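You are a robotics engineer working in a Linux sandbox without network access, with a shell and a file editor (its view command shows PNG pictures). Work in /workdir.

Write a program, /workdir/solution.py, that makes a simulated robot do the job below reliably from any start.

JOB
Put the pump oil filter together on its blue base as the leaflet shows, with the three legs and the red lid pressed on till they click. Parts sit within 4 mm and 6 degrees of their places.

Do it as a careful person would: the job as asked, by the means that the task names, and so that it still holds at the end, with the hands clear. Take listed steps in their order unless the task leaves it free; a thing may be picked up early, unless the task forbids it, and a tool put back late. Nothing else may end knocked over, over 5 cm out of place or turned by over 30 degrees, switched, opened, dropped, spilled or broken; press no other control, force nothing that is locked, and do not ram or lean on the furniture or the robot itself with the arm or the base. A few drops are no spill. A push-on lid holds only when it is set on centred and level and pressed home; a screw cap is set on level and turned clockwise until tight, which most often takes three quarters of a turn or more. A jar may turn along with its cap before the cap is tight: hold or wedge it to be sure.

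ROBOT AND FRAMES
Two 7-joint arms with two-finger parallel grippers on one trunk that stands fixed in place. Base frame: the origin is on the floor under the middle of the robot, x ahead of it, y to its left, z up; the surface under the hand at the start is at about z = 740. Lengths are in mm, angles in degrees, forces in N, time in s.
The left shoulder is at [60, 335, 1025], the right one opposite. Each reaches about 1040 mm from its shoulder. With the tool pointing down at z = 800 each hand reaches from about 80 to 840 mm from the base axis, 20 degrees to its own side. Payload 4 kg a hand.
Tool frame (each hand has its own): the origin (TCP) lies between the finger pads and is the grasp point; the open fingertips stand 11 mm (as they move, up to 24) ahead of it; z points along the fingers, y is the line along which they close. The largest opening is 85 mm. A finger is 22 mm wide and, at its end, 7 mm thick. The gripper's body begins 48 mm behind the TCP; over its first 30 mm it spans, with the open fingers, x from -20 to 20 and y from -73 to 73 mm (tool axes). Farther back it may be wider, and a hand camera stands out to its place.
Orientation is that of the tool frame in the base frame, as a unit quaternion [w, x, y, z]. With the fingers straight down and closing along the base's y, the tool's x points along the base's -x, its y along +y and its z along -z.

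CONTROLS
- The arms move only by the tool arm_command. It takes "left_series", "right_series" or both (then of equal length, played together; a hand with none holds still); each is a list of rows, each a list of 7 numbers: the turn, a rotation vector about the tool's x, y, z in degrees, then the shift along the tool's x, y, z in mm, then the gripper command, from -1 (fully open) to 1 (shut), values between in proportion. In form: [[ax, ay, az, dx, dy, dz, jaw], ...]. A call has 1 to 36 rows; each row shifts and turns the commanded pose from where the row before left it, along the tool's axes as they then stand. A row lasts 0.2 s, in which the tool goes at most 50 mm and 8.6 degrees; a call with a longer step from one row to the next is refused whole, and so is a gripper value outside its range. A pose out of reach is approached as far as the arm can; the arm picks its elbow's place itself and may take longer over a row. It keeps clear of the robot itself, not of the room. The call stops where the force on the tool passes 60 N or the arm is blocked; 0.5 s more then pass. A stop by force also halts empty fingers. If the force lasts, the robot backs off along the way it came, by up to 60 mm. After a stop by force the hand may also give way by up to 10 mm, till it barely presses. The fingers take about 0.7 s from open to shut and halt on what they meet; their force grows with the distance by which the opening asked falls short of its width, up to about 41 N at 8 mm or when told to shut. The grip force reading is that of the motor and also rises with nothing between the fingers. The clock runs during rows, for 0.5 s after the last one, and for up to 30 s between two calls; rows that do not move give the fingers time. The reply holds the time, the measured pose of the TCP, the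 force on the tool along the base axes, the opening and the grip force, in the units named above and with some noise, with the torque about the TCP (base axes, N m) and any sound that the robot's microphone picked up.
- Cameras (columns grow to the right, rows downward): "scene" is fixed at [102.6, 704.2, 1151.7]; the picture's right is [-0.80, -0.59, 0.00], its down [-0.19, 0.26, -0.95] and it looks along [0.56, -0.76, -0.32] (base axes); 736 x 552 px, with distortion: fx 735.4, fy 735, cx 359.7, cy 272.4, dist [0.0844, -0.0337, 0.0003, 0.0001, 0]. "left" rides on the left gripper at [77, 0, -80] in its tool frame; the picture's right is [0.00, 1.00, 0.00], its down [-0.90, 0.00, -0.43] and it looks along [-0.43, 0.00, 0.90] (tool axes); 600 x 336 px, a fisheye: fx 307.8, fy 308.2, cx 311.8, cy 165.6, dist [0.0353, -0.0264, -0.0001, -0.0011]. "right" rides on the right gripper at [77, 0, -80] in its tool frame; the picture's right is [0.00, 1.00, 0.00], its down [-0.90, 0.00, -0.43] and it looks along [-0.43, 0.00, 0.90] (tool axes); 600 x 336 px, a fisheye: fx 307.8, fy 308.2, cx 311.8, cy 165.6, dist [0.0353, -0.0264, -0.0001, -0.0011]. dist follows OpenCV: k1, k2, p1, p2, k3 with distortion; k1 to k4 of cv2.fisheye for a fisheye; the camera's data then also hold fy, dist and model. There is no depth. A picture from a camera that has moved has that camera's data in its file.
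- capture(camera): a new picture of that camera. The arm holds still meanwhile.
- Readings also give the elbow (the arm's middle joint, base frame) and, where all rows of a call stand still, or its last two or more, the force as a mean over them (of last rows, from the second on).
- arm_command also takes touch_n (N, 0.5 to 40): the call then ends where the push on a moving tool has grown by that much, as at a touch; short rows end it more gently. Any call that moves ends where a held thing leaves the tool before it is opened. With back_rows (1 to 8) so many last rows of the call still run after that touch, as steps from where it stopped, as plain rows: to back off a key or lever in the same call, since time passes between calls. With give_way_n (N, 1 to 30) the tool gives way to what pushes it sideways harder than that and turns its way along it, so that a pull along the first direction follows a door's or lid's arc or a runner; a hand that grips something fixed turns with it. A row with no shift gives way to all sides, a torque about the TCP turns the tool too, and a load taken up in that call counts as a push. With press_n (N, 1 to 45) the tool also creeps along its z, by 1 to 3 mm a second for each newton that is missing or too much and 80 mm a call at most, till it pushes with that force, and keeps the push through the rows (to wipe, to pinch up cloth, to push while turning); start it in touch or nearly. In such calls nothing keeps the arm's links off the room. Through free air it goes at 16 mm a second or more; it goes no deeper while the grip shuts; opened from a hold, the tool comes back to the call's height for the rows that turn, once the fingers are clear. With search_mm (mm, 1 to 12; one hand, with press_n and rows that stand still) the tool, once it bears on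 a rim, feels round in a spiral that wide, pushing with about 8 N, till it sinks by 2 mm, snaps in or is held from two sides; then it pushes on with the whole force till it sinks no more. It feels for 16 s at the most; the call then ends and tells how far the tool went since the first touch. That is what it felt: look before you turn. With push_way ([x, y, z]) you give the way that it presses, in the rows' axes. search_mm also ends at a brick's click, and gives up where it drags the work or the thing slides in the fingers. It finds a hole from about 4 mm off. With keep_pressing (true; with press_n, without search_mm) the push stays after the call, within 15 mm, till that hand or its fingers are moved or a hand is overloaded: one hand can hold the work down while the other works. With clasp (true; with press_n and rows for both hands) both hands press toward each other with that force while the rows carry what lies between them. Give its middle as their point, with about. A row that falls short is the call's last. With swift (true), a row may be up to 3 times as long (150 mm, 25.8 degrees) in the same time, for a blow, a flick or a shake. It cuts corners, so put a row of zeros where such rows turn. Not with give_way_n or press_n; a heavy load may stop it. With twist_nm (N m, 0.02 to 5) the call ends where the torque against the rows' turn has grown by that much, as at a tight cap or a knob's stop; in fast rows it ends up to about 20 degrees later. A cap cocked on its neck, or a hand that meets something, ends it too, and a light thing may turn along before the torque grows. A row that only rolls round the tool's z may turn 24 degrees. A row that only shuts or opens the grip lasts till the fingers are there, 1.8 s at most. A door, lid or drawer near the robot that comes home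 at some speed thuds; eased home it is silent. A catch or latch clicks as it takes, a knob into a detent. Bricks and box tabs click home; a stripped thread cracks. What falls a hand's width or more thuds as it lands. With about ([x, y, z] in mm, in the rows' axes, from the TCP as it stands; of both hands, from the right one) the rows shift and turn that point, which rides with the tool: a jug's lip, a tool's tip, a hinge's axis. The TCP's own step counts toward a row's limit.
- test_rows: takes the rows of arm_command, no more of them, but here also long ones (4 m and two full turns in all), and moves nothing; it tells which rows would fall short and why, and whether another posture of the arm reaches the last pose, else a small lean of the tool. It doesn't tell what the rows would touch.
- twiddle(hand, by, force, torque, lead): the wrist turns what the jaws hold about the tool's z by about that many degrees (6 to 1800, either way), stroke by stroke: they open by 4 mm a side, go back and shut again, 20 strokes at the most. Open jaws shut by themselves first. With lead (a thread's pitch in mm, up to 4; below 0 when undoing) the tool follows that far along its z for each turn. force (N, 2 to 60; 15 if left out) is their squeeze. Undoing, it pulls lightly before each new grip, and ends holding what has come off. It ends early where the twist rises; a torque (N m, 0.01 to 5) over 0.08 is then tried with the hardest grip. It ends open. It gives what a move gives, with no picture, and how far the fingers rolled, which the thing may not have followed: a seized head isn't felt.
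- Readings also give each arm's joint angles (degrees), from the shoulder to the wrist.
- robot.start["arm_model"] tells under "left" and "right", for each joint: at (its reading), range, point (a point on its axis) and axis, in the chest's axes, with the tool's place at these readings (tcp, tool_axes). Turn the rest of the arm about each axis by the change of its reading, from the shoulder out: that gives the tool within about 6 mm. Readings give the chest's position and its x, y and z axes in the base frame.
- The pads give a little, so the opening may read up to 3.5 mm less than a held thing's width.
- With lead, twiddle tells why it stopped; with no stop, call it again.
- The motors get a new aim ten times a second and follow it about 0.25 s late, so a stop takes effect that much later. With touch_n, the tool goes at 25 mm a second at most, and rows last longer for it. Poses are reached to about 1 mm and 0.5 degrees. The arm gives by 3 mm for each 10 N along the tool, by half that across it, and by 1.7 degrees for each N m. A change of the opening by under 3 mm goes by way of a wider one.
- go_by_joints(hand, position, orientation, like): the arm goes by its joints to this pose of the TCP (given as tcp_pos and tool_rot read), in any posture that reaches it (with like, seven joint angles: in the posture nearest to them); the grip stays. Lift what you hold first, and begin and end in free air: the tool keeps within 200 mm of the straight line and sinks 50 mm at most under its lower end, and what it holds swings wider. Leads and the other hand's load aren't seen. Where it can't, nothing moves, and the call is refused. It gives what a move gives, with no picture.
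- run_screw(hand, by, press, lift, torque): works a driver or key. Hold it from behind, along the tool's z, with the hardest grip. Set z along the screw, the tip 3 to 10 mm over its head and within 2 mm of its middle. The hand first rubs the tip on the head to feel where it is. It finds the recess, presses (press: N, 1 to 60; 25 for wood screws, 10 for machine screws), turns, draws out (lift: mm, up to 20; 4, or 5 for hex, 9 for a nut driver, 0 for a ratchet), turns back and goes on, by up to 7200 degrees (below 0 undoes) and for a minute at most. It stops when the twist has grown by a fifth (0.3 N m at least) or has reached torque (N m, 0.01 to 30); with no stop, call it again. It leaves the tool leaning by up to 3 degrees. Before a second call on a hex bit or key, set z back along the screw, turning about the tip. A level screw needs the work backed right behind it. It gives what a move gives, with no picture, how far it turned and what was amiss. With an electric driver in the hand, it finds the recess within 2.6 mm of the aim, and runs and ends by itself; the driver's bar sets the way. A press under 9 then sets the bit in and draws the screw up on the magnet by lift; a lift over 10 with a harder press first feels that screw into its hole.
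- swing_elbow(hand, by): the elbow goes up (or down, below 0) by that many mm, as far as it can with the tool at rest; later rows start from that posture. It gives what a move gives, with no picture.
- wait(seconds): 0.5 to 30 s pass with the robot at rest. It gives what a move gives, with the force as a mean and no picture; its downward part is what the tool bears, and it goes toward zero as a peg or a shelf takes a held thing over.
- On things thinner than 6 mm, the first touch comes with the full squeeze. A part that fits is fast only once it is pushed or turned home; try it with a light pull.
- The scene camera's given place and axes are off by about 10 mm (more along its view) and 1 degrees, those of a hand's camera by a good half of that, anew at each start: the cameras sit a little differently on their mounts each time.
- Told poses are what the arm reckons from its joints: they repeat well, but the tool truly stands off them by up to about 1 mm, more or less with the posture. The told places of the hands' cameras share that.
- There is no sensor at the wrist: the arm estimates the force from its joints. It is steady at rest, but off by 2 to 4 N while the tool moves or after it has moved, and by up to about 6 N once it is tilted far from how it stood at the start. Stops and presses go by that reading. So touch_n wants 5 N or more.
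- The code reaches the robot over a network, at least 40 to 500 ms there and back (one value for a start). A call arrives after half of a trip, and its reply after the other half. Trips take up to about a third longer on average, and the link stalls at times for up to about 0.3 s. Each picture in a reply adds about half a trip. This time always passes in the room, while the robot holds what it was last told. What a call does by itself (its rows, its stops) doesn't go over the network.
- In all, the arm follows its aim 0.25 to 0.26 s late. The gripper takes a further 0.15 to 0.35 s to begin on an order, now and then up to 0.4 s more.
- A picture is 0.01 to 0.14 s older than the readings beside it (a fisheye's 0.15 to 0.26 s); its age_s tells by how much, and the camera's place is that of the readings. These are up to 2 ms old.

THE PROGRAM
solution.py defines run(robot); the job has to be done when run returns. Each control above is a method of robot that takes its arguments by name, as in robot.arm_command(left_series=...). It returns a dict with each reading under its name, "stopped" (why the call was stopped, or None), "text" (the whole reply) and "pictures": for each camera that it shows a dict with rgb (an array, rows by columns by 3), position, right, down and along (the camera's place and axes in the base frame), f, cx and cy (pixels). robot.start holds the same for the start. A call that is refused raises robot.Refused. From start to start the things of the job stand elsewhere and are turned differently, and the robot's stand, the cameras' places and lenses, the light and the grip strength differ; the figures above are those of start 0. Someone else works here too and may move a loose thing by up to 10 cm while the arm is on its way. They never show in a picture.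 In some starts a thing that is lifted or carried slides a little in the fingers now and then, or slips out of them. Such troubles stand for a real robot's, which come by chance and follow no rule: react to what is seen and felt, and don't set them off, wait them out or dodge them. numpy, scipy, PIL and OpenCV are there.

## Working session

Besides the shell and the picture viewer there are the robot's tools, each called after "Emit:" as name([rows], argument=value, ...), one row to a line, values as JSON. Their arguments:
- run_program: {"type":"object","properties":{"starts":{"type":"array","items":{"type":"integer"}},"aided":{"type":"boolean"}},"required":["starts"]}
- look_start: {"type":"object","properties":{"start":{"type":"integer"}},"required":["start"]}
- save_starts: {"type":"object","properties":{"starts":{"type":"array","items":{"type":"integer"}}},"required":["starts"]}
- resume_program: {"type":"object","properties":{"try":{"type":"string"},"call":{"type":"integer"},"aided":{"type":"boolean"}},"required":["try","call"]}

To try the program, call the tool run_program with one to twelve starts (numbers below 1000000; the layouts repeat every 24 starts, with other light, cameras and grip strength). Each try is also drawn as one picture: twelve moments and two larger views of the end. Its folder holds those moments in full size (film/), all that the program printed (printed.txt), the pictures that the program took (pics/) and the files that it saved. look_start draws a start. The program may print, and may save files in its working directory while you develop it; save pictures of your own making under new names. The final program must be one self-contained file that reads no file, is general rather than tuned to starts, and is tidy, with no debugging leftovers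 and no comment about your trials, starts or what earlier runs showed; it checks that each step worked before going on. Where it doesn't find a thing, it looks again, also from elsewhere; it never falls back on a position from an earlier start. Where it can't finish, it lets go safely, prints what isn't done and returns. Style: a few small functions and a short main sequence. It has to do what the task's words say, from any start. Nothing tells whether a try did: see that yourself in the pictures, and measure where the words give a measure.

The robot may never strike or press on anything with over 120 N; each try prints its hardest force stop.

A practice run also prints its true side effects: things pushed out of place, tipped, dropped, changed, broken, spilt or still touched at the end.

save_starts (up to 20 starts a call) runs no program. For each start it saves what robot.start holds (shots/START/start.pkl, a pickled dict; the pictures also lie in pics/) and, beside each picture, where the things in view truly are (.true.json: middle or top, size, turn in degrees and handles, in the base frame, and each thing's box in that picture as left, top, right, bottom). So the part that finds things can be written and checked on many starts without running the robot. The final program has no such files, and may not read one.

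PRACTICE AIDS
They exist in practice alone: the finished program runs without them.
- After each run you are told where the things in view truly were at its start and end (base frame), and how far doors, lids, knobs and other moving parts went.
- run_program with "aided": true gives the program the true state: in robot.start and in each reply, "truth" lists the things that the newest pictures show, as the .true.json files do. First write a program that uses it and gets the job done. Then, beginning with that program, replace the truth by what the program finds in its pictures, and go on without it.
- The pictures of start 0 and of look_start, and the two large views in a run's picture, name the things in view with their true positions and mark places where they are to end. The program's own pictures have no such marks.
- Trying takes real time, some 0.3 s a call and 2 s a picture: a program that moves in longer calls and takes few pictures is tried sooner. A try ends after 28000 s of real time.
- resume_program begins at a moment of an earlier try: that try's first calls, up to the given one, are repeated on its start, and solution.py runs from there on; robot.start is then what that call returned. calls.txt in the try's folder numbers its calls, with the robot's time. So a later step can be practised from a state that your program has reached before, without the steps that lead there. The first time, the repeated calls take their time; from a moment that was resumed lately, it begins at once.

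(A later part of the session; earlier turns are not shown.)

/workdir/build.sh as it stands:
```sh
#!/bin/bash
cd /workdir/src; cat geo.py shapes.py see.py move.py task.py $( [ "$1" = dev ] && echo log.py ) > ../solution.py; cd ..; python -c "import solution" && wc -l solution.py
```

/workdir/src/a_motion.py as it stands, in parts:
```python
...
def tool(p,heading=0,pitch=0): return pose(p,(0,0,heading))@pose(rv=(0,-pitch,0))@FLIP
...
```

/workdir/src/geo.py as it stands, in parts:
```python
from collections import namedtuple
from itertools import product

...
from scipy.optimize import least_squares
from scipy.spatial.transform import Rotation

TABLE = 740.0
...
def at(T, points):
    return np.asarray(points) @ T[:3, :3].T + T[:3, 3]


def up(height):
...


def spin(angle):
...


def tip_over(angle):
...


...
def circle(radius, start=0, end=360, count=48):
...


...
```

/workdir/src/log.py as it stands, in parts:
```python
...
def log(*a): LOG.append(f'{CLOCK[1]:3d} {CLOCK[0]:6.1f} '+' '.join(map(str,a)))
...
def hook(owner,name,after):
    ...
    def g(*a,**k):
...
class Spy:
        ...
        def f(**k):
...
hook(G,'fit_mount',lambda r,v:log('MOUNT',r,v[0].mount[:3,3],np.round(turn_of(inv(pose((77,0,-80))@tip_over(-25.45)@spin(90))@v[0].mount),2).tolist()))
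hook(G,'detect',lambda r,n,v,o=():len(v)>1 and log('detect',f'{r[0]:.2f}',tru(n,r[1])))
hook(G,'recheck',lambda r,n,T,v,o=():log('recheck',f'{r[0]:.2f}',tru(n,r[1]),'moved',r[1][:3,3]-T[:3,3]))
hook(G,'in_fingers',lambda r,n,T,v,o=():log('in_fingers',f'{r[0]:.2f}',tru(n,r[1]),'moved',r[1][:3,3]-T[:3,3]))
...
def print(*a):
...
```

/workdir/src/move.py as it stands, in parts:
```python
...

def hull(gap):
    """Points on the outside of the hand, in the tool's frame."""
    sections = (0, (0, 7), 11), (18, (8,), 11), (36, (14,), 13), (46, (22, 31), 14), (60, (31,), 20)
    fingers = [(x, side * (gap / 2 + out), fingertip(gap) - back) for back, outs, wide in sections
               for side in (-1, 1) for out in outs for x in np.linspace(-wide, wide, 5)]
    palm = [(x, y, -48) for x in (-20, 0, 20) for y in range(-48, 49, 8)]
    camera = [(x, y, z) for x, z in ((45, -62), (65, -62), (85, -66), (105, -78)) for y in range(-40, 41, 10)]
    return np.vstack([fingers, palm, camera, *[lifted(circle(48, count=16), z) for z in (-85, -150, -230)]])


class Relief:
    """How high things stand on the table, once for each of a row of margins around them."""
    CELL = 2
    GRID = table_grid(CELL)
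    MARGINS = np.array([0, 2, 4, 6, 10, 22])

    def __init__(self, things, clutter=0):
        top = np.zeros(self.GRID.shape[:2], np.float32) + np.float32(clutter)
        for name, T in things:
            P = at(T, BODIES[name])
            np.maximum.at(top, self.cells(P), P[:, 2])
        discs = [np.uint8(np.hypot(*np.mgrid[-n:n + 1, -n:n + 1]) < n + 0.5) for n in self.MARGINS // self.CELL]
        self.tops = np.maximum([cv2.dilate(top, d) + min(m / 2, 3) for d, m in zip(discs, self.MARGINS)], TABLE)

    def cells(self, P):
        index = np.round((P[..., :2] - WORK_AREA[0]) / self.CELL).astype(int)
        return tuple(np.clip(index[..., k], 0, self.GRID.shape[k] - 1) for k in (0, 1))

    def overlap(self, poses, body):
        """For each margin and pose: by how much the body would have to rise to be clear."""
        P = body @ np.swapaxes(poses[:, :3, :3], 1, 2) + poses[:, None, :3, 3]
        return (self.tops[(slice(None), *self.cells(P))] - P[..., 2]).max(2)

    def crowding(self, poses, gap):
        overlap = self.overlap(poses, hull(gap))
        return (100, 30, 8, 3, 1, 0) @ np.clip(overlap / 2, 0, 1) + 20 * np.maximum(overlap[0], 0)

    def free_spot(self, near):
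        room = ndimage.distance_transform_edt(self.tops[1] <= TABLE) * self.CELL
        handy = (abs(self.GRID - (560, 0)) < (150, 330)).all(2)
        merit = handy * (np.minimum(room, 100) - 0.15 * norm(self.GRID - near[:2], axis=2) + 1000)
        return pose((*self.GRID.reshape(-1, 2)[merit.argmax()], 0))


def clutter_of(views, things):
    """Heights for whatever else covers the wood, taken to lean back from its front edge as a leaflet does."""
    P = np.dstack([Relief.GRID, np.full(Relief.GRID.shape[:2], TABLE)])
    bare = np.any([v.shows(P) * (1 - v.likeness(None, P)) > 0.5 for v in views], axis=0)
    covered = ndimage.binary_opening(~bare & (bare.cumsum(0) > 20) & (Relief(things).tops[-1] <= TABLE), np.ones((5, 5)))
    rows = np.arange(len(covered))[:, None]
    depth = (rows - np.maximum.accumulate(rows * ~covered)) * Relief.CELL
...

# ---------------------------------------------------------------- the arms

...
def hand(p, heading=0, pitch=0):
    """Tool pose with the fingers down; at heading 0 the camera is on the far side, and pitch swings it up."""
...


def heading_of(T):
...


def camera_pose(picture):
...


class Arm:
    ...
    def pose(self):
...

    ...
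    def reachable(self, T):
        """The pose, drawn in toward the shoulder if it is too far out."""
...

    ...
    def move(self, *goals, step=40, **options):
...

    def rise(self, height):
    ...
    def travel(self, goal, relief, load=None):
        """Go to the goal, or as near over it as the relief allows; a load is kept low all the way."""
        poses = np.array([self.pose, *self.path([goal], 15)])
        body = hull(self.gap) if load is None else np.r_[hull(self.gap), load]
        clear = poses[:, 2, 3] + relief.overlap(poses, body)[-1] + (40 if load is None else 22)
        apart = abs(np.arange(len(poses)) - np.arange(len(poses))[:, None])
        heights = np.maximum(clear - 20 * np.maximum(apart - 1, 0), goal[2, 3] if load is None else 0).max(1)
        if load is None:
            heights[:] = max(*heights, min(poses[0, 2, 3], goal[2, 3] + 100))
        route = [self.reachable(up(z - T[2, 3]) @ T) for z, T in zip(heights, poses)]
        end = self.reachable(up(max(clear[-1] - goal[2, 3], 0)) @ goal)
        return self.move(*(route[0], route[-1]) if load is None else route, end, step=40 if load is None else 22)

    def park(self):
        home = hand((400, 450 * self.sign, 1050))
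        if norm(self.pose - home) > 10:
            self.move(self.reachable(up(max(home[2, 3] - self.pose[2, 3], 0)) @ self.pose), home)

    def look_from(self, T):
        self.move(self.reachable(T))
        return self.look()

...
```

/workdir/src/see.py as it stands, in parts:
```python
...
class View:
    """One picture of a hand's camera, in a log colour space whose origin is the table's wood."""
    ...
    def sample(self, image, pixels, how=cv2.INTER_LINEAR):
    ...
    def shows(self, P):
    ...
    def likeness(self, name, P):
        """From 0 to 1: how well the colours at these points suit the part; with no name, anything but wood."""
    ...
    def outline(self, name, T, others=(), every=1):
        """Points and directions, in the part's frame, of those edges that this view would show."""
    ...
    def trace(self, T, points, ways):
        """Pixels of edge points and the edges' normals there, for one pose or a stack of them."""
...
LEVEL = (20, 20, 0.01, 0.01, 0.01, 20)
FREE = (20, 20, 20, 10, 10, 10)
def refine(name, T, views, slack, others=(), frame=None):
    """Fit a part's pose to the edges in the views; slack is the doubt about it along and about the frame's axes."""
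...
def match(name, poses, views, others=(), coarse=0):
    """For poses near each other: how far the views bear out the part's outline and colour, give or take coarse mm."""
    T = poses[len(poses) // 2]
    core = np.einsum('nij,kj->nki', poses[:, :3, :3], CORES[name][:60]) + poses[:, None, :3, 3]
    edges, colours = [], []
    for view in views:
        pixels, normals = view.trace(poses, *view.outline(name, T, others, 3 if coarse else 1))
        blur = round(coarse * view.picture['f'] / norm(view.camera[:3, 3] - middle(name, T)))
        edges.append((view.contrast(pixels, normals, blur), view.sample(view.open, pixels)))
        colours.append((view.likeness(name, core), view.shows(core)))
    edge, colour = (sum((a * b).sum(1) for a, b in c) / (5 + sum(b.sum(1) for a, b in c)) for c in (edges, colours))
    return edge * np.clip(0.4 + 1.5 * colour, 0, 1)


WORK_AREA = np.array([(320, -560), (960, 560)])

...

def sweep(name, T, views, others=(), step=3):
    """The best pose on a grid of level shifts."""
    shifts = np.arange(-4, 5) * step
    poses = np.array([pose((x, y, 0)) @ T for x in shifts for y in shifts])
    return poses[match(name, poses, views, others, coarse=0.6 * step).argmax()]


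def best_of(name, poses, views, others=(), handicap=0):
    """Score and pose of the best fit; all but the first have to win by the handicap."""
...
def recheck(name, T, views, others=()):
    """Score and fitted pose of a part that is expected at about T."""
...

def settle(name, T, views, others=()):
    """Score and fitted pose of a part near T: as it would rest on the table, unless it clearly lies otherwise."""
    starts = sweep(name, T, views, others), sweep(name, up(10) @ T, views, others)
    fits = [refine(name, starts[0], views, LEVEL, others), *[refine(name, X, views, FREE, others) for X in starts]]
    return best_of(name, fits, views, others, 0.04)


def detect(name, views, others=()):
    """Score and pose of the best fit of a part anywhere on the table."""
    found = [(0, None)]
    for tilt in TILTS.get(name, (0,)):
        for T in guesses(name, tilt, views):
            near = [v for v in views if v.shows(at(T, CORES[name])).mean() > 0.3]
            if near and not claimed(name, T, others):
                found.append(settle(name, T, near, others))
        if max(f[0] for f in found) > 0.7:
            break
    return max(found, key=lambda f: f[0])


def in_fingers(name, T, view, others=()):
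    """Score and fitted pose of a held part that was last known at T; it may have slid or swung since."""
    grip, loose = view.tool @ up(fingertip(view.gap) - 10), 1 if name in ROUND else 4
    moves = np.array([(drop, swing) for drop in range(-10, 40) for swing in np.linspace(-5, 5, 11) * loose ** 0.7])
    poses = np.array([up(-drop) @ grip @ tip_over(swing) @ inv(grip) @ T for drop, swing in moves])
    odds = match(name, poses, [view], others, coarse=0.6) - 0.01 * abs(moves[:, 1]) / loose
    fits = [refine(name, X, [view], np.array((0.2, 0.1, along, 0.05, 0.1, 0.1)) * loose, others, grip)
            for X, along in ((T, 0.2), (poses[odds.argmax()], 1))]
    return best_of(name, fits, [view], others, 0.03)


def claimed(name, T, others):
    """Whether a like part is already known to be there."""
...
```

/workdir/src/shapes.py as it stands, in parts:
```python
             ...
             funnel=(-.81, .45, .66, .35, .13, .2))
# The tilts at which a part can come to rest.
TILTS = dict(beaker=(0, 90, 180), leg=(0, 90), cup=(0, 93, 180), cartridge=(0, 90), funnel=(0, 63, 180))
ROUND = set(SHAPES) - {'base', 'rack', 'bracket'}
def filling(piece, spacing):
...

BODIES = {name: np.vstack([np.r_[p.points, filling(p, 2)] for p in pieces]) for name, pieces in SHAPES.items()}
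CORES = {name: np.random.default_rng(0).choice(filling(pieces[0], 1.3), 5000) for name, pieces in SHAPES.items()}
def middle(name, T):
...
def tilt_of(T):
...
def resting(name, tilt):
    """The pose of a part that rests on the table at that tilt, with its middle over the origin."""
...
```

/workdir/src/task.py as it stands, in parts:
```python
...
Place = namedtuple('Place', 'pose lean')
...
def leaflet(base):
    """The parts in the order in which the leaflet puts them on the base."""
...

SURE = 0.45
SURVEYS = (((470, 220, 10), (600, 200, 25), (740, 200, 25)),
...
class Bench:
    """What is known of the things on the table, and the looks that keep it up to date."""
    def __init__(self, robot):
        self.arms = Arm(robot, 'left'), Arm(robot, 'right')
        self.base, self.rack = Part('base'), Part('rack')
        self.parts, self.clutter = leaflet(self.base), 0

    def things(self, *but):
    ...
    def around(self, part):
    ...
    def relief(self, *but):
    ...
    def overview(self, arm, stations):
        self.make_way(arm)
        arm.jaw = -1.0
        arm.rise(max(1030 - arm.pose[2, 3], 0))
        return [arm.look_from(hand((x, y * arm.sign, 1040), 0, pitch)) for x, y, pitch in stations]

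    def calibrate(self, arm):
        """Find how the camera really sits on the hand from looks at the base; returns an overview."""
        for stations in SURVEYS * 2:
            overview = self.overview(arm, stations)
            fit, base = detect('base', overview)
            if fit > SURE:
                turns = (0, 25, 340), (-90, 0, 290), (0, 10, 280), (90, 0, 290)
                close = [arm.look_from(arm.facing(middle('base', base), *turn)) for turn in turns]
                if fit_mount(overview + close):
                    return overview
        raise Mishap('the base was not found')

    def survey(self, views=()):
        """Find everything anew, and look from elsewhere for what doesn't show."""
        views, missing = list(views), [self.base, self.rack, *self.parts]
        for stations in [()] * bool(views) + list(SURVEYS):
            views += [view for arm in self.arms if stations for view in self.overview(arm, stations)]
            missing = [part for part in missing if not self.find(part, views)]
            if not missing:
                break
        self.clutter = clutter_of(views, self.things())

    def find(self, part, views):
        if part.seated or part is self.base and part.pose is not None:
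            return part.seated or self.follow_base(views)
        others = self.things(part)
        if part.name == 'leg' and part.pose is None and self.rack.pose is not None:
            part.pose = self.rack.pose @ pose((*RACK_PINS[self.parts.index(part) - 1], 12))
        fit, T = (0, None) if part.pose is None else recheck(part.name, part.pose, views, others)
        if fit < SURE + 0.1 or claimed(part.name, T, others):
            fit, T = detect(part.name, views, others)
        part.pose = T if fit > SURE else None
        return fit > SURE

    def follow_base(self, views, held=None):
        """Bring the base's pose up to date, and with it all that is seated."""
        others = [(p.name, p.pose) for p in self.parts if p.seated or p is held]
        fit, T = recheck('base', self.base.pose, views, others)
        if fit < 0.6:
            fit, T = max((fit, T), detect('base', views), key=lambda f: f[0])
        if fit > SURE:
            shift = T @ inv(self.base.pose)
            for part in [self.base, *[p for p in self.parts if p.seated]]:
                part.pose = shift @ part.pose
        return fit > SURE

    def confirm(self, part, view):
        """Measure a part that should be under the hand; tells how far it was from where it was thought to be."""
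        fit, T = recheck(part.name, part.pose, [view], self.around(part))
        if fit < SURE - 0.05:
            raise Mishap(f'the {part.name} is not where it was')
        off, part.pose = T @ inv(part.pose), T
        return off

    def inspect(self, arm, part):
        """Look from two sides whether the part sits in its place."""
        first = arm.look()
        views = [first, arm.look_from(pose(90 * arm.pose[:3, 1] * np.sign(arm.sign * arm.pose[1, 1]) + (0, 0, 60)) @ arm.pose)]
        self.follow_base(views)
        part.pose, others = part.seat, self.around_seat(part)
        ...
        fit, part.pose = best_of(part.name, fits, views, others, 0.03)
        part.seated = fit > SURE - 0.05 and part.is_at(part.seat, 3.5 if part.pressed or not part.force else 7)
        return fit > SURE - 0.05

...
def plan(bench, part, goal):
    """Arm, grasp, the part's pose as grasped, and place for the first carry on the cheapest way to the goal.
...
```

```bash
cd /workdir; head -125 runs/011_start1/log.txt | cut -c1-200; tail -1 runs/011_start1/log.txt
```

```text
  1    6.5   r make_way.park 29  [ 400.  -449.9 1049.1] F [-0.7 -0.5 -0.8] gap 85.2 q [-27   8  -8  97   1  75  19]  
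  2    7.9   l overview.rise 3  [ 522.2  149.4 1037.1] F [0.8 1.3 1.6] gap 85.2 q [  0  31 -38  73  19  82 144]  
  3   14.4   l overview.look_from 28  [ 470.3  219.8 1039.8] F [1.2 1.3 1.8] gap 85.2 q [ 13  10  -4  98   4  63 -19]  
  5   16.9   l overview.look_from 6  [ 599.9  200.2 1039.8] F [-1.   3.1  0.7] gap 85.2 q [ 16  18  -2  91  11  48 -24]  
  7   19.4   l overview.look_from 6  [ 739.5  200.8 1039.2] F [-0.8  3.1  2.1] gap 85.2 q [ 12  37  -2  60   9  59 -17]  
  8   19.4 detect 0.87 base@[617.4 -32.2 729.9] t0.4 ERR[  1.7   0.3 -10.7] t0
  9   24.6   l calibrate.look_from 9  [559.8  17.5 971.6] F [-0.4  1.4  0.5] gap 85.2 q [ 22  27 -14  93  11  36  -8]  
 11   29.2   l calibrate.look_from 16  [626.6 -33.3 935.1] F [0.2 1.1 1.6] gap 85.2 q [ 26  61 -30  30  26  92  82]  
 13   33.5   l calibrate.look_from 15  [607.3 -12.1 924.6] F [-0.8  1.7  2. ] gap 85.2 q [ 24  45 -16  64  13  63  -8]  
 15   37.8   l calibrate.look_from 15  [635.  -19.5 936.1] F [0.3 0.5 2. ] gap 85.2 q [ 32  58   3  32  -2  90 -88]  
 16   37.8 MOUNT True [ 78.4   0.3 -86.1] [-0.29, 0.15, -0.01]
 17   51.9   l make_way.park 19  [ 400.9  450.8 1049. ] F [1.3 0.8 2.7] gap 85.2 q [-16   8   5  97  -1  75  20]  
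 18   53.3   r overview.rise 3  [ 400.3 -449.9 1049. ] F [-0.3 -0.6 -1.1] gap 85.2 q [-27   8  -8  97   1  75  19]  
 19   55.9   r overview.look_from 9  [ 470.1 -219.9 1038.7] F [-1.2 -0.4 -0.3] gap 85.2 q [  0  11 -21  97   8  64 -23]  
 21   58.5   r overview.look_from 6  [ 600.1 -200.7 1039.8] F [ 1.2 -1.9  1.7] gap 85.2 q [  3  20 -19  91  20  48 -31]  
 23   61.0   r overview.look_from 6  [ 739.9 -199.3 1039.8] F [ 0.3 -0.3 -0.7] gap 85.2 q [  5  38 -17  60  20  60 -23]  
 24   61.0 detect 0.90 base@[614.1 -28.9 740. ] t0.0 ERR[-1.6  3.7 -0. ] t0
 25   66.2   r calibrate.look_from 8  [552.8 -64.4 981.1] F [-1.9  0.1  0.1] gap 85.2 q [  7  25 -29  97  21  38 -17]  
 27   70.7   r calibrate.look_from 16  [631.2 -30.5 944.7] F [ 0.4 -0.7  1.8] gap 85.2 q [ 25  53  -6  42   5  85 -91]  
 29   75.1   r calibrate.look_from 15  [602.9 -36.3 934.6] F [ 0.9 -2.1 -0.8] gap 85.2 q [ 15  42 -27  70  21  62 -14]  
 31   79.5   r calibrate.look_from 15  [624.  -16.  944.5] F [ 0.9 -0.4 -1.9] gap 85.2 q [ 17  57 -42  42  34  89  76]  
 32   79.5 MOUNT True [ 78.4   0.7 -80.3] [-0.03, 0.37, 0.21]
 32   79.5 detect 0.89 base@[615.4 -32.2 740. ] t0.0 ERR[-0.2  0.4 -0. ] t0
 32   79.5 detect 0.69 rack@[731.  235.1 740. ] t0.0
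 32   79.5 detect 0.79 beaker@[413.7 213.6 740. ] t0.0 ERR[-1.3  0.6  0. ] t0
 32   79.5 recheck 0.57 leg@[730.9 190.5 752. ] t0.0 ERR[-0.1  0.5  1. ] t0 moved [-0.2  0.4 -0. ]
 32   79.5 recheck 0.52 leg@[730.9 235.5 752. ] t0.0 ERR[-0.1  0.5  1. ] t0 moved [-0.1  0.4 -0. ]
 32   79.5 detect 0.48 leg@[ 793.4 -506.9  748. ] t90.0 ERR[ 123.9 -697.6  -12. ] t0
 32   79.5 recheck 0.55 leg@[730.6 280.6 752. ] t0.0 ERR[-0.4  0.6  1. ] t0 moved [-0.4  0.4 -0. ]
 32   79.5 detect 0.53 leg@[ 915.4 -508.2  748. ] t90.0 ERR[ 122.9 -697.9  -12. ] t0
 32   79.5 detect 0.89 bracket@[560.8 146.  740. ] t0.0 ERR[-0.5  0.7 -0. ] t0
 32   79.5 detect 0.68 cup@[ 661.3 -250.6  737. ] t0.0 ERR[ 0.3 -0.6  0. ] t0
 32   79.5 detect 0.83 strainer@[ 732.7 -346.7  744.4] t0.1 ERR[-0.2  1.3  4.4] t0
 32   79.5 detect 0.83 cartridge@[ 587.  -161.7  740. ] t0.0 ERR[-0.   0.3 -0. ] t0
 32   79.5 detect 0.89 spreader@[ 487.  -200.5  740. ] t0.0 ERR[ 0.   0.5 -0. ] t0
 32   79.5 detect 0.82 lid@[463.1 -72.3 740. ] t0.0 ERR[ 0.1  0.7 -0. ] t0
 32   79.5 detect 0.79 funnel@[625.2 349.7 740. ] t0.0 ERR[ 0.2  0.7 -0. ] t0
 32   79.5 == PLAN beaker left grasp [ 0.   0.  71.9] lean 0 head -22 seat
 33  115.2   r make_way.park 22  [ 400.7 -450.7 1051. ] F [ 0.6 -0.3 -0.6] gap 85.2 q [-38   9 -22  96   4  75  16]  
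 34  118.7   l take.travel 13  [413.2 214.  872. ] F [-0.3  2.1  1.1] gap 77.1 q [ 11  23  -9 115   5  43  -2]  
 35  118.7 recheck 0.86 beaker@[413.5 213.2 740. ] t0.0 ERR[-1.5  0.2  0. ] t0 moved [-0.1 -0.4  0. ]
 36  120.9   l shift.take 4  [413.8 213.1 857.2] F [-0.8  2.3  1.6] gap 77.1 q [ 13  24  -6 116   4  40 -11]  
 37  124.4   l shift.take 13 {'touch_n': 8} [413.9 213.2 812.2] F [1.2 0.6 2. ] gap 77.1 q [ 14  30  -5 119   5  31 -12]  
 38  124.4 recheck 0.82 beaker@[413.1 213.1 740. ] t0.0 ERR[-1.9  0.1  0. ] t0 moved [-0.4 -0.1  0. ]
 39  127.0   l take.grip 1  [414.  213.1 812.5] F [0.8 1.1 1. ] gap 54.3 q [ 14  30  -5 119   5  32 -12]  
 40  133.3   l bring.travel 27  [615.3 -32.8 852.3] F [-0.7  2.3  1.8] gap 54.3 q [ 32  59  -4  46   4  75 -27]  
 41  133.3 in_fingers 0.85 beaker@[614.7 -33.  780. ] t0.1 ERR[-1.4  0.1 -0.1] t0 moved [ 0.1 -0.2  0.2]
 41  133.3 recheck 0.86 base@[614.8 -32.2 740. ] t0.0 ERR[-0.8  0.3 -0. ] t0 moved [-0.6 -0.   0. ]
 42  135.6   l shift.lower 4  [616.1 -32.1 846.2] F [-1.   1.9 -0.1] gap 54.3 q [ 32  59  -4  47   4  74 -27]  
 43  138.7   l shift.lower 12 {'touch_n': 8} [615.6 -31.9 823.6] F [-0.9  1.8  2.2] gap 54.0 q [ 32  60  -4  49   4  71 -27] STOP touch 
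 43  138.7 lower True off [-0.   0.3  0.3]
 44  140.1   l shift.grip 1  [615.6 -31.9 823.5] F [-0.8  2.   1.7] gap 67.2 q [ 32  60  -4  49   4  71 -27]  
 45  142.1   l shift.rise 6  [615.4 -31.6 893.5] F [-0.1  1.4  1.4] gap 67.2 q [ 32  57  -4  43   4  80 -27]  
 47  144.4   l inspect.look_from 5  [627.5  56.9 953.8] F [-1.4  0.4  0.3] gap 67.2 q [ 24  49  -4  48   3  83 -20]  
 48  144.4 recheck 0.71 base@[615.1 -32.2 740. ] t0.0 ERR[-0.5  0.3 -0. ] t0 moved [ 0.3 -0.   0. ]
 48  144.4 INSPECT True True False beaker@[615.4 -32.2 751.8] t0.2 ERR[-0.6 -0.3  0.7] t0 off [0.3 0.  0.8]
 48  144.4 == PLAN leg left grasp [-3.3  0.  89.3] lean 8 head -12 seat
 49  149.1   l take.travel 10  [727.6 191.1 901.3] F [0.7 2.5 1.4] gap 27.9 q [10 52 -5 51  4 68 -2]  
 50  149.1 recheck 0.65 leg@[730.  189.9 752. ] t0.0 ERR[-1.  -0.1  1. ] t0 moved [-0.9 -0.6  0. ]
 51  151.1   l shift.take 3  [726.6 191.1 886. ] F [-0.4  0.5  1.9] gap 27.9 q [10 53 -5 53  4 66 -3]  
 52  154.0   l shift.take 12 {'touch_n': 8} [727.6 190.5 852.6] F [-1.8  1.6  4.2] gap 27.9 q [10 55 -5 55  4 62 -2] STOP touch 
 53  155.1   l shift.grip 1  [727.7 190.5 852.7] F [-1.7  1.8  3.5] gap 27.9 q [10 55 -5 55  4 62 -2]  
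 54  157.1   l shift.rise 6  [727.1 190.5 922. ] F [0.4 1.1 1.3] gap 27.9 q [10 52 -5 49  4 72 -2]  
 54  157.1 !! the hand met something on its way to the leg
 55  159.6   l overview.rise 8  [ 727.   190.5 1030.1] F [-1.4  0.9  0.2] gap 85.2 q [10 51 -4 30  4 91 -1]  
 56  162.3   l overview.look_from 9  [ 469.8  220.1 1040.7] F [-0.9  1.5  2.1] gap 85.2 q [ 14  10  -4  97   4  63 -20]  
 58  164.9   l overview.look_from 6  [ 600.5  199.4 1040. ] F [-1.3  1.7  1.9] gap 85.2 q [ 16  18  -2  91  11  47 -24]  
 60  167.3   l overview.look_from 6  [ 739.8  200.1 1039.8] F [-0.7  2.7  1.3] gap 85.2 q [ 12  37  -2  61   8  58 -17]  
 62  171.5   l make_way.park 14  [ 400.3  451.1 1050.8] F [-1.2  1.9  1.9] gap 85.2 q [-18   8   2  97   0  75  21]  
 63  172.9   r overview.rise 3  [ 400.6 -450.7 1051. ] F [-0.3  1.3 -1.8] gap 85.2 q [-38   9 -22  96   4  75  16]  
 64  175.5   r overview.look_from 9  [ 470.  -220.1 1039.9] F [-1.3  0.5 -1.8] gap 85.2 q [ -8  12 -32  96  12  64 -26]  
 66  178.0   r overview.look_from 6  [ 600.7 -199.3 1040.6] F [-1.7  0.6 -0.4] gap 85.2 q [ -4  21 -29  90  25  50 -34]  
 68  180.5   r overview.look_from 6  [ 738.9 -201.1 1040.1] F [-0.5 -1.   0.6] gap 85.2 q [  1  39 -26  60  27  61 -27]  
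 69  180.5 recheck 0.88 base@[615.4 -32.1 740. ] t0.0 ERR[-0.2  0.5 -0. ] t0 moved [ 0.3  0.1 -0. ]
 69  180.5 recheck 0.77 rack@[730.8 235.3 740. ] t0.0 moved [-0.2  0.2  0. ]
 69  180.5 recheck 0.54 leg@[730.7 190.6 752. ] t0.0 ERR[-0.3  0.6  1. ] t0 moved [ 0.7  0.7 -0. ]
 69  180.5 detect 0.47 leg@[ 795.6 -117.6  748. ] t90.0 ERR[  62.9 -369.   -12. ] t0
 69  180.5 recheck 0.56 leg@[ 792.8 -506.5  748. ] t90.0 ERR[ 123.3 -697.4  -12. ] t0 moved [-0.6  0.4  0. ]
 69  180.5 recheck 0.53 leg@[ 915.1 -508.1  748. ] t90.0 ERR[ 122.6 -697.7  -12. ] t0 moved [-0.3  0.1  0. ]
 69  180.5 detect 0.54 leg@[ 915.1 -508.2  748. ] t90.0 ERR[ 122.6 -697.7  -12. ] t0
 69  180.5 recheck 0.90 bracket@[560.8 146.1 740. ] t0.0 ERR[-0.6  0.8 -0. ] t0 moved [-0.1  0.1 -0. ]
 69  180.5 recheck 0.67 cup@[ 661.2 -250.3  737. ] t0.0 ERR[ 0.2 -0.3  0. ] t0 moved [-0.   0.3  0. ]
 69  180.5 recheck 0.84 strainer@[ 732.7 -347.1  744.4] t0.1 ERR[-0.3  0.9  4.4] t0 moved [-0.  -0.3 -0. ]
 69  180.5 recheck 0.82 cartridge@[ 586.9 -161.7  740. ] t0.0 ERR[-0.1  0.3 -0. ] t0 moved [-0.1 -0.  -0. ]
 69  180.5 recheck 0.89 spreader@[ 486.9 -200.7  740. ] t0.0 ERR[-0.1  0.3 -0. ] t0 moved [-0.2 -0.2 -0. ]
 69  180.5 recheck 0.83 lid@[462.9 -72.3 740. ] t0.0 ERR[-0.1  0.7 -0. ] t0 moved [-0.2 -0.  -0. ]
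 69  180.5 recheck 0.79 funnel@[625.3 350.1 740. ] t0.0 ERR[ 0.3  1.1 -0. ] t0 moved [ 0.1  0.4 -0. ]
 69  180.5 !! there is no way to take the leg
 70  203.6   r make_way.park 14  [ 399.5 -448.1 1050.5] F [-1.3 -0.2  0.1] gap 85.2 q [-43   9 -27  97   4  75  14]  
 71  205.0   l overview.rise 3  [ 400.6  451.1 1050.7] F [-0.4  1.   1.8] gap 85.2 q [-18   8   2  97   0  75  21]  
 72  207.7   l overview.look_from 9  [ 470.7  219.4 1039.6] F [-1.1  1.8  1.4] gap 85.2 q [  7  11 -12  97   6  63 -21]  
 74  210.2   l overview.look_from 6  [ 600.2  201.3 1039.2] F [-0.8  1.4  2.4] gap 85.2 q [ 11  19  -9  91  14  48 -26]  
 76  212.8   l overview.look_from 6  [ 739.8  200.6 1039.1] F [-2.   3.8 -0.3] gap 85.2 q [  8  38 -10  60  14  59 -20]  
 78  216.9   l make_way.park 14  [ 399.3  449.5 1052.1] F [1.2 2.6 0. ] gap 85.2 q [-25   8  -6  97   1  75  18]  
 79  218.4   r overview.rise 3  [ 399.7 -447.8 1050.5] F [-0.8 -0.5  0.9] gap 85.2 q [-43   9 -27  97   4  75  14]  
 80  220.8   r overview.look_from 8  [ 469.7 -219.5 1039.4] F [ 1.7 -1.2  0. ] gap 85.2 q [-15  14 -40  96  14  64 -29]  
 82  223.4   r overview.look_from 6  [ 600.5 -200.6 1040. ] F [-2.2  0.6  0.5] gap 85.2 q [ -6  22 -34  90  28  51 -37]  
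 84  225.9   r overview.look_from 6  [ 740.  -199.7 1039.9] F [ 0.9  0.7 -0.8] gap 85.2 q [ -1  40 -32  60  32  63 -29]  
 85  225.9 recheck 0.88 base@[615.4 -32.  740. ] t0.0 ERR[-0.2  0.5 -0. ] t0 moved [-0.   0.1 -0. ]
 85  225.9 recheck 0.70 rack@[730.6 235.3 740. ] t0.0 moved [-0.2  0.  -0. ]
 85  225.9 recheck 0.46 leg@[ 795.7 -117.9  748. ] t90.0 ERR[  62.9 -369.3  -12. ] t0 moved [ 0.1 -0.3 -0. ]
 85  225.9 detect 0.46 leg@[ 795.6 -117.6  748. ] t90.0 ERR[  62.9 -369.   -12. ] t0
 85  225.9 recheck 0.54 leg@[ 793.1 -506.7  748. ] t90.0 ERR[ 123.5 -697.4  -12. ] t0 moved [ 0.3 -0.2  0. ]
 85  225.9 detect 0.51 leg@[ 792.5 -239.6  748. ] t90.0 ERR[  62.7 -368.2  -12. ] t0
 85  225.9 recheck 0.46 leg@[ 913.4 -507.8  748. ] t90.0 ERR[ 120.9 -697.6  -12. ] t0 moved [-1.7  0.4  0. ]
 85  225.9 detect 0.49 leg@[ 793.  -506.7  748. ] t90.0 ERR[ 123.4 -697.3  -12. ] t0
 85  225.9 recheck 0.89 bracket@[560.8 146.  740. ] t0.0 ERR[-0.6  0.7 -0. ] t0 moved [-0.  -0.1 -0. ]
 85  225.9 recheck 0.67 cup@[ 661.  -250.4  737. ] t0.0 ERR[ 0.  -0.4  0. ] t0 moved [-0.2 -0.2  0. ]
 85  225.9 recheck 0.84 strainer@[ 732.9 -347.   744.4] t0.1 ERR[-0.1  1.   4.4] t0 moved [ 0.2  0.1 -0. ]
 85  225.9 recheck 0.83 cartridge@[ 586.9 -161.5  740. ] t0.0 ERR[-0.1  0.5 -0. ] t0 moved [-0.1  0.2 -0. ]
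 85  225.9 recheck 0.89 spreader@[ 486.9 -200.5  740. ] t0.0 ERR[-0.1  0.5 -0. ] t0 moved [ 0.   0.3 -0. ]
 85  225.9 recheck 0.83 lid@[462.9 -72.2 740. ] t0.0 ERR[-0.1  0.8 -0. ] t0 moved [ 0.   0.1 -0. ]
 85  225.9 recheck 0.80 funnel@[625.2 350.1 740. ] t0.0 ERR[ 0.2  1.1 -0. ] t0 moved [-0.1 -0.  -0. ]
 85  225.9 !! there is no way to take the leg
 86  249.2   r make_way.park 14  [ 400.4 -451.3 1049.6] F [-0.6 -0.3 -0.5] gap 85.2 q [-52  11 -38  96   7  75  13]  
 87  250.7   l overview.rise 3  [ 399.6  449.  1052.1] F [-0.4  1.3  2.5] gap 85.2 q [-25   8  -7  97   1  75  18]  
 88  253.1   l overview.look_from 8  [ 469.3  220.1 1038.7] F [-1.3  2.1  2.7] gap 85.2 q [  1  11 -19  97   8  63 -22]  
 90  255.6   l overview.look_from 6  [ 599.9  199.4 1041.2] F [-0.6  2.5  0.7] gap 85.2 q [  4  20 -18  90  20  49 -31]  
 92  258.1   l overview.look_from 6  [ 740.   200.1 1039.5] F [0.  1.6 0.9] gap 85.2 q [  5  38 -17  60  20  60 -23]  
 94  262.2   l make_way.park 14  [ 400.1  450.2 1049.3] F [1.3 1.1 0.4] gap 85.2 q [-34   9 -17  97   2  75  17]  
 95  263.6   r overview.rise 3  [ 400.6 -451.5 1049.5] F [-1.1 -1.6 -1. ] gap 85.2 q [-52  11 -38  96   7  75  13]  
 96  266.3   r overview.look_from 9  [ 470.1 -220.1 1039.9] F [-2.2 -0.9 -2. ] gap 85.2 q [-20  15 -46  96  16  65 -31]  
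 98  268.8   r overview.look_from 6  [ 600.1 -199.5 1040.5] F [-0.3  0.1  0.9] gap 85.2 q [-11  24 -41  90  33  53 -41]  
100  271.2   r overview.look_from 6  [ 740.4 -200.9 1039.5] F [-0.1 -0.1 -1.1] gap 85.2 q [ -3  41 -36  60  36  64 -31]  
101  271.2 recheck 0.88 base@[615.4 -32.1 740. ] t0.0 ERR[-0.2  0.5 -0. ] t0 moved [-0. -0. -0.]
254  682.4 cpu 255.307596221
```

```bash
cd /workdir; python - <<'E'
def sub(f,*pairs):
    s=open(f).read()
    for a,b in zip(pairs[::2],pairs[1::2]):
        assert s.count(a)==1,(f,a,s.count(a))
        s=s.replace(a,b)
    open(f,'w').write(s)
open('ed.py','w').write('''def sub(f,*pairs):
    s=open('/workdir/src/'+f).read()
    for a,b in zip(pairs[::2],pairs[1::2]):
        assert s.count(a)==1,(f,a,s.count(a))
        s=s.replace(a,b)
    open('/workdir/src/'+f,'w').write(s)
def between(f,a,b,new):
    s=open('/workdir/src/'+f).read();i=s.index(a);j=s.index(b,i+1) if b else len(s)
    open('/workdir/src/'+f,'w').write(s[:i]+new+s[j:])
''')
from ed import *
sub('shapes.py',"np.vstack([np.r_[p.points, filling(p, 2)] for p in pieces])","np.vstack([(0, 0, 0), *[np.r_[p.points, filling(p, 2)] for p in pieces]])\n         ",
"# The tilts at which","# The mirror-like legs and the clear cup show only so much of their outlines.\nFAINT = dict(leg=0.77, cup=0.83)\n# The tilts at which")
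sub('see.py',"return edge * np.clip(0.4 + 1.5 * colour, 0, 1)","return edge * np.clip(0.4 + 1.5 * colour, 0, 1) / FAINT.get(name, 1)")
between('see.py','WORK_AREA = ','def sweep(','''CELL = 2
GRID = np.mgrid[320:960:CELL, -560:560:CELL].transpose(1, 2, 0).astype(float)


def cells(P):
    index = np.round((P[..., :2] - GRID[0, 0]) / CELL).astype(int)
    return tuple(np.clip(index[..., k], 0, GRID.shape[k] - 1) for k in (0, 1))


def guesses(name, tilt, views, clutter, count=6):
    """Rough poses at that tilt, where the part's footprint covers most of its colour and little of it lies around."""
    rest, grid = resting(name, tilt), GRID[::2, ::2]
    P = np.dstack([grid, np.full(grid.shape[:2], middle(name, rest)[2])])
    seen = [v.shows(P) for v in views]
    like = sum(v.likeness(name, P) * s for v, s in zip(views, seen)) / (sum(seen) + 0.3)
    turns = [spin(a) @ rest for a in range(0, 1 if name in ROUND and tilt % 180 == 0 else 360, 6)]
    fits = []
    for T in turns:
        footprint = np.zeros((81, 81))
        footprint[tuple(np.round(at(T, CORES[name])[:, :2] / (2 * CELL) + 40).astype(int).T)] = 1
        tight, wide = (cv2.GaussianBlur(footprint / footprint.sum(), (0, 0), blur) for blur in (0.7, 4))
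        fits.append(cv2.filter2D(like, -1, tight - wide, borderType=cv2.BORDER_CONSTANT))
    peaks = np.where(fits == ndimage.maximum_filter(fits, 7, mode='wrap'), fits, 0) * (clutter[::2, ::2] == 0)
    best = np.unravel_index(np.argsort(-peaks.ravel())[:count], peaks.shape)
    return [pose((*grid[i, j], 0)) @ turns[k] for k, i, j in zip(*best)]


''')
between('see.py','def settle(','def in_fingers(','''def settle(name, T, views, others=()):
    """Score and fitted pose of a part near T: as it rests on the table, unless it clearly lies on another one."""
    fits = [recheck(name, T, views, others)[1]]
    footprint = cKDTree(at(fits[0], BODIES[name][::9])[:, :2])
    if any(footprint.query(at(O, BODIES[other][::9])[:, :2], distance_upper_bound=5)[0].min() < 5 for other, O in others):
        fits += [recheck(name, up(10) @ T, views, others)[1]]
        fits += [refine(name, X, views, FREE, others) for X in fits]
    return best_of(name, fits, views, others, 0.03)


def detect(name, views, others=(), clutter=np.zeros(GRID.shape[:2])):
    """Score and pose of the best fit of a part anywhere on the table."""
    found = [(0, None)]
    for tilt in TILTS.get(name, (0,)):
        rough = []
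        for T in guesses(name, tilt, views, clutter):
            near = [v for v in views if v.shows(at(T, CORES[name][:60])).mean() > 0.3]
            if near and not claimed(name, T, others):
                T = refine(name, sweep(name, T, near), near, LEVEL)
                rough.append((best_of(name, [T], near)[0], T, near))
        for _, T, near in sorted(rough, key=lambda r: -r[0])[:2]:
            found.append(settle(name, T, near, [(n, O) for n, O in others if norm(O[:2, 3] - T[:2, 3]) < 160]))
        if max(f[0] for f in found) > 0.75:
            break
    return max(found, key=lambda f: f[0])


''')
sub('geo.py',"from scipy.spatial.transform","from scipy.spatial import cKDTree\nfrom scipy.spatial.transform")
between('move.py','class Relief:','# ---------------------------------------------------------------- the arms','''class Relief:
    """How high things stand on the table, once for each of a row of margins around them."""
    MARGINS = np.array([0, 2, 4, 6, 10, 22])

    def __init__(self, things, clutter=0):
        top = np.float32(np.zeros(GRID.shape[:2]) + clutter)
        for name, T in things:
            P = at(T, BODIES[name])
            np.maximum.at(top, cells(P), P[:, 2])
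        discs = [np.uint8(np.hypot(*np.mgrid[-n:n + 1, -n:n + 1]) < n + 0.5) for n in self.MARGINS // CELL]
        self.tops = np.maximum([cv2.dilate(top, d) + min(m / 2, 3) for d, m in zip(discs, self.MARGINS)], TABLE)

    def overlap(self, poses, body):
        """For each margin and pose: by how much the body would have to rise to be clear."""
        P = body @ np.swapaxes(poses[:, :3, :3], 1, 2) + poses[:, None, :3, 3]
        return (self.tops[(slice(None), *cells(P))] - P[..., 2]).max(2)

    def crowding(self, poses, gap):
        overlap = self.overlap(poses, hull(round(gap)))
        return (100, 30, 8, 3, 1, 0) @ np.clip(overlap / 2, 0, 1) + 20 * np.maximum(overlap[0], 0)

    def free_spot(self, near):
        room = ndimage.distance_transform_edt(self.tops[1] <= TABLE) * CELL
        handy = (abs(GRID - (560, 0)) < (150, 330)).all(2)
        merit = handy * (np.minimum(room, 100) - 0.15 * norm(GRID - near, axis=2) + 1000)
        return pose((*GRID.reshape(-1, 2)[merit.argmax()], 0))


def clutter_of(views, things):
    """Heights for whatever else covers the wood, taken to lean back from its front edge as a leaflet does."""
    P = np.dstack([GRID, np.full(GRID.shape[:2], TABLE)])
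    bare = np.any([v.shows(P) * (1 - v.likeness(None, P)) > 0.5 for v in views], axis=0)
    covered = ~bare & (bare.cumsum(0) > 20) & (Relief(things).tops[-1] <= TABLE)
    covered = ndimage.binary_opening(covered, np.ones((5, 5)))
    rows = np.arange(len(covered))[:, None]
    depth = (rows - np.maximum.accumulate(rows * ~covered)) * CELL
    return covered * (TABLE + np.minimum(15 + 2 * depth, 270))


''')
sub('move.py',"def hull(gap):","@cache\ndef hull(gap):","body = hull(self.gap) if load is None else np.r_[hull(self.gap), load]","body = hull(self.gap) if load is None else np.r_[hull(self.gap), load]",
'''            self.move(self.reachable(up(max(home[2, 3] - self.pose[2, 3], 0)) @ self.pose), home)
''','''            self.move(self.aloft(), home)
            self.reply = self.robot.swing_elbow(hand=self.side, by=100)

    def aloft(self):
        return self.reachable(up(max(1030 - self.pose[2, 3], 0)) @ self.pose)
''','''    def look_from(self, T):
        self.move(self.reachable(T))
''','''    def look_from(self, T, *via):
        self.move(*via, self.reachable(T))
''')
sub('geo.py',"from itertools","from functools import cache\nfrom itertools")
sub('task.py','''        arm.rise(max(1030 - arm.pose[2, 3], 0))
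        return [arm.look_from(hand((x, y * arm.sign, 1040), 0, pitch)) for x, y, pitch in stations]''','''        return [arm.look_from(hand((x, y * arm.sign, 1040), 0, pitch), arm.aloft()) for x, y, pitch in stations]''',
"leaflet(self.base), 0","leaflet(self.base), np.zeros(GRID.shape[:2])",
"SURE = 0.45","SURE, LIKELY, FAIR = 0.62, 0.5, 0.4",
'''            if fit > SURE:
                turns''','''            if fit > LIKELY:
                turns''',
'''        self.clutter = clutter_of(views, self.things())
''','''        if not self.clutter.any():
            self.clutter = clutter_of(views, self.things())
''',
'''        if fit < SURE + 0.1 or claimed(part.name, T, others):
            fit, T = detect(part.name, views, others)
        part.pose = T if fit > SURE else None
        return fit > SURE
''','''        if fit < SURE:
            anew = detect(part.name, views, others, self.clutter)
            fit, T = anew if anew[0] > fit + 0.1 * (fit > LIKELY) else (fit, T)
        part.pose = T if fit > LIKELY and not claimed(part.name, T, others) else None
        return part.pose is not None
''',
"        if fit < 0.6:\n","        if fit < SURE:\n",
'''        if fit > SURE:
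            shift''','''        if fit > LIKELY:
            shift''','''        return fit > SURE

    def confirm''','''        return fit > LIKELY

    def confirm''',
"if fit < SURE - 0.05:","if fit < FAIR:","part.seated = fit > SURE - 0.05 and","part.seated = fit > FAIR and","return fit > SURE - 0.05","return fit > FAIR")
sub('log.py',"lambda r,n,v,o=():len(v)>1","lambda r,n,v,o=(),c=0:len(v)>1",
"hook(G,'recheck',lambda r,n,T,v,o=():log(","hook(G,'recheck',lambda r,n,T,v,o=():traceback.extract_stack()[-3].name!='settle' and log(",
"            else:\n                h=","            elif n=='swing_elbow': log('  swing',r[k['hand']+'_elbow'],np.round(r[k['hand']+'_joint angles']).astype(int))\n            else:\n                h=")
E
cat > dev.py <<'E'
import pickle,glob,json,time,sys
exec(''.join(open(f'/workdir/src/{n}.py').read() for n in ('geo','shapes','see','move','task')))
from sheet import sheet
np.set_printoptions(precision=2,suppress=True,linewidth=200)
NAMES={'filter base':'base','catch beaker':'beaker','cup bracket':'bracket','filter cup':'cup','brass strainer':'strainer','paper cartridge':'cartridge','spreader disc':'spreader','filter lid':'lid','oil funnel':'funnel','stand leg':'leg'}
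NOM=pose((77,0,-80))@tip_over(-25.45)@spin(90)
def tpose(t):
    n=NAMES[t['name']];T=pose((*t['centre'][:2],t['foot_top_z'][0]),(0,0,t['yaw'] if n in('base','bracket') else 0))
    return T@pose((0,{'base':-14.5,'bracket':-17.9}.get(n,0),0))
def truth(tr): return [(NAMES[t['name']],tpose(t),t['tilt']) for t in tr or [] if t['name'] in NAMES]
def load_old(d,M,keep=lambda t:True):
    S=pickle.load(open(d+'/shots.pkl','rb'));V=[];W={}
    for s in S:
        if s['pic']['rgb'].shape[0]!=336 or not(s['tag']=='over' or keep(s['tag'])): continue
        h=s['hand'];T=camera_pose(s['pic'])@inv(NOM);T[:3,3]=s['last'][h+'_tcp_pos']
        v=View(s['pic'],T,s['last'][h+'_finger_gap'],M[h],W.get(h));W[h]=v.wood;v.tag=s['tag'];v.hand=h;v.truth=truth(s['truth']);V.append(v)
    return V
def load(d,keep=lambda s:True):
    D=pickle.load(open(d+'/dev.pkl','rb'));V=[]
    for s in D['shots']:
        if keep(s):
            v=View(s['pic'],s['tool'],s['gap'],D['mounts'][s['hand']],s['wood']);v.n=s['n'];v.tag=s['tag'];v.hand=s['hand'];v.things=s['things'];v.truth=truth(s['truth']);v.raw=s['truth'];V.append(v)
    return V
def draw(v,things,scale=2,mask=False,occl=True):
    im=cv2.resize(v.picture['rgb'],None,fx=scale,fy=scale,interpolation=cv2.INTER_CUBIC)
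    for i,(n,T) in enumerate(things):
        px,_=v.trace(T,*v.outline(n,T,things[:i]+things[i+1:] if occl else ()))
        for p,o in zip(px,v.sample(v.open,px[None])[0] if len(px) else []):
            if o>.5: cv2.circle(im,tuple(np.round(((p+.5)*scale-.5)*16).astype(int)),12,(255,0,255),-1,cv2.LINE_AA,4)
    if mask:
        c,_=cv2.findContours(cv2.resize(v.open,None,fx=scale,fy=scale).round().astype(np.uint8),cv2.RETR_LIST,cv2.CHAIN_APPROX_NONE);cv2.drawContours(im,c,-1,(0,255,255),1)
    return im
def score(n,T,V,o=()): return match(n,T[None],V,o)[0]
class Fake:
    def __init__(s): s.start=pickle.load(open('/workdir/shots/0/start.pkl','rb'))
E
cat > t8.py <<'E'
from dev import *
import cProfile,pstats
V=load('runs/011_start1',lambda s:s['n']<=32 and 'overview' in s['tag'])
b=Bench(Fake())
p=cProfile.Profile();p.enable()
b.survey(V)
for part in b.parts:
    print(part.name,part.pose[:3,3],end=' ')
    if part.host is b.base:
        t=time.time();a,g,T,pl=plan(b,part,Place(part.seat,34));print(a.side,g.tool[:3,3],heading_of(T@g.tool),180-tilt_of(T@g.tool),pl.pose[:3,3],f'{time.time()-t:.1f}s',end='')
    print()
p.disable();pstats.Stats(p).sort_stats('cumtime').print_stats(22)
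cv2.imwrite('tmp/a.png',np.uint8(np.clip(b.relief().tops[0]-740,0,127)*2)[::-1,::-1])
E
OMP_NUM_THREADS=1 python t8.py | cut -c1-150
```

```text
beaker [413.66 213.64 740.  ] left [ 0.    0.   71.94] -14.88236076522811 0.0008160206504328471 [615.38 -32.17 750.99] 0.1s
leg [730.85 190.52 752.  ] left [-3.34  0.   89.31] 33.661393719998344 8.002951980112897 [612.66 -94.11 750.99] 0.2s
leg [730.86 235.53 752.  ] left [-3.34  0.   89.31] -51.65838565085293 7.99821182845011 [672.67  -8.46 750.99] 0.2s
leg [730.59 280.61 752.  ] left [ 0.    0.   88.01] -40.10144820107226 0.003438044436393284 [569.68   9.73 750.99] 0.2s
bracket [560.83 145.96 740.  ] left [-47.13 -21.98  25.32] 32.61416965024368 0.0011640138186521654 [615.38 -32.17 856.99] 0.1s
cup [ 661.13 -250.03  740.  ] 
strainer [ 733.27 -349.08  740.  ] 
cartridge [ 586.95 -161.65  740.  ] 
spreader [ 487.   -200.56  740.  ] 
lid [463.06 -72.26 740.  ] 
funnel [625.32 349.62 740.  ] 
         2266591 function calls (2266520 primitive calls) in 13.314 seconds

   Ordered by: cumulative time
   List reduced from 308 to 22 due to restriction <22>

   ncalls  tottime  percall  cumtime  percall filename:lineno(function)
        1    0.000    0.000   12.701   12.701 <string>:783(survey)
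       13    0.000    0.000   12.564    0.966 <string>:794(find)
       10    0.002    0.000   11.667    1.167 <string>:404(detect)
       28    0.001    0.000    6.467    0.231 <string>:388(recheck)
       20    0.004    0.000    6.403    0.320 <string>:394(settle)
      154    0.140    0.001    6.164    0.040 <string>:314(refine)
     2799    1.142    0.000    6.078    0.002 <string>:267(outline)
      323    0.028    0.000    4.789    0.015 <string>:333(match)
    11228    1.389    0.000    2.821    0.000 <string>:96(holds)
      144    0.021    0.000    2.553    0.018 <string>:374(sweep)
      108    0.003    0.000    2.352    0.022 <string>:381(best_of)
    13278    1.079    0.000    1.768    0.000 <string>:73(<lambda>)
     5531    0.388    0.000    1.650    0.000 <string>:280(trace)
       10    0.047    0.005    1.455    0.145 <string>:356(guesses)
    14420    1.189    0.000    1.440    0.000 <string>:228(project)
     4098    0.590    0.000    1.423    0.000 <string>:298(nearest_edges)
    40626    1.009    0.000    1.009    0.000 {method 'reduce' of 'numpy.ufunc' objects}
    14751    0.984    0.000    0.986    0.000 <string>:30(at)
     1499    0.167    0.000    0.772    0.001 <string>:259(likeness)
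    14420    0.034    0.000    0.725    0.000 <string>:252(sample)
    39834    0.310    0.000    0.690    0.000 <string>:73(<genexpr>)
     3358    0.008    0.000    0.658    0.000 <string>:236(pixels)
```

View /workdir/tmp/a.png

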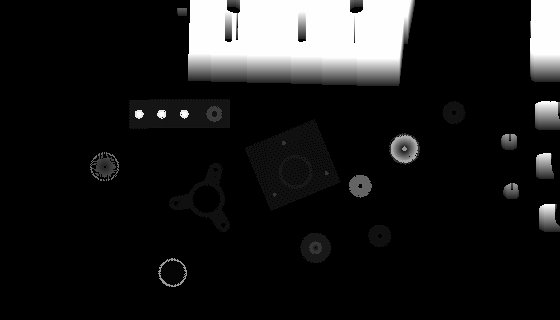

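```bash
cd /workdir; python - <<'E'
from ed import *
sub('move.py',"    covered = ~bare &","    bare = ndimage.binary_opening(bare, np.ones((11, 11)))\n    covered = ~bare &")
E
./build.sh dev
```

```text
1067 solution.py
```

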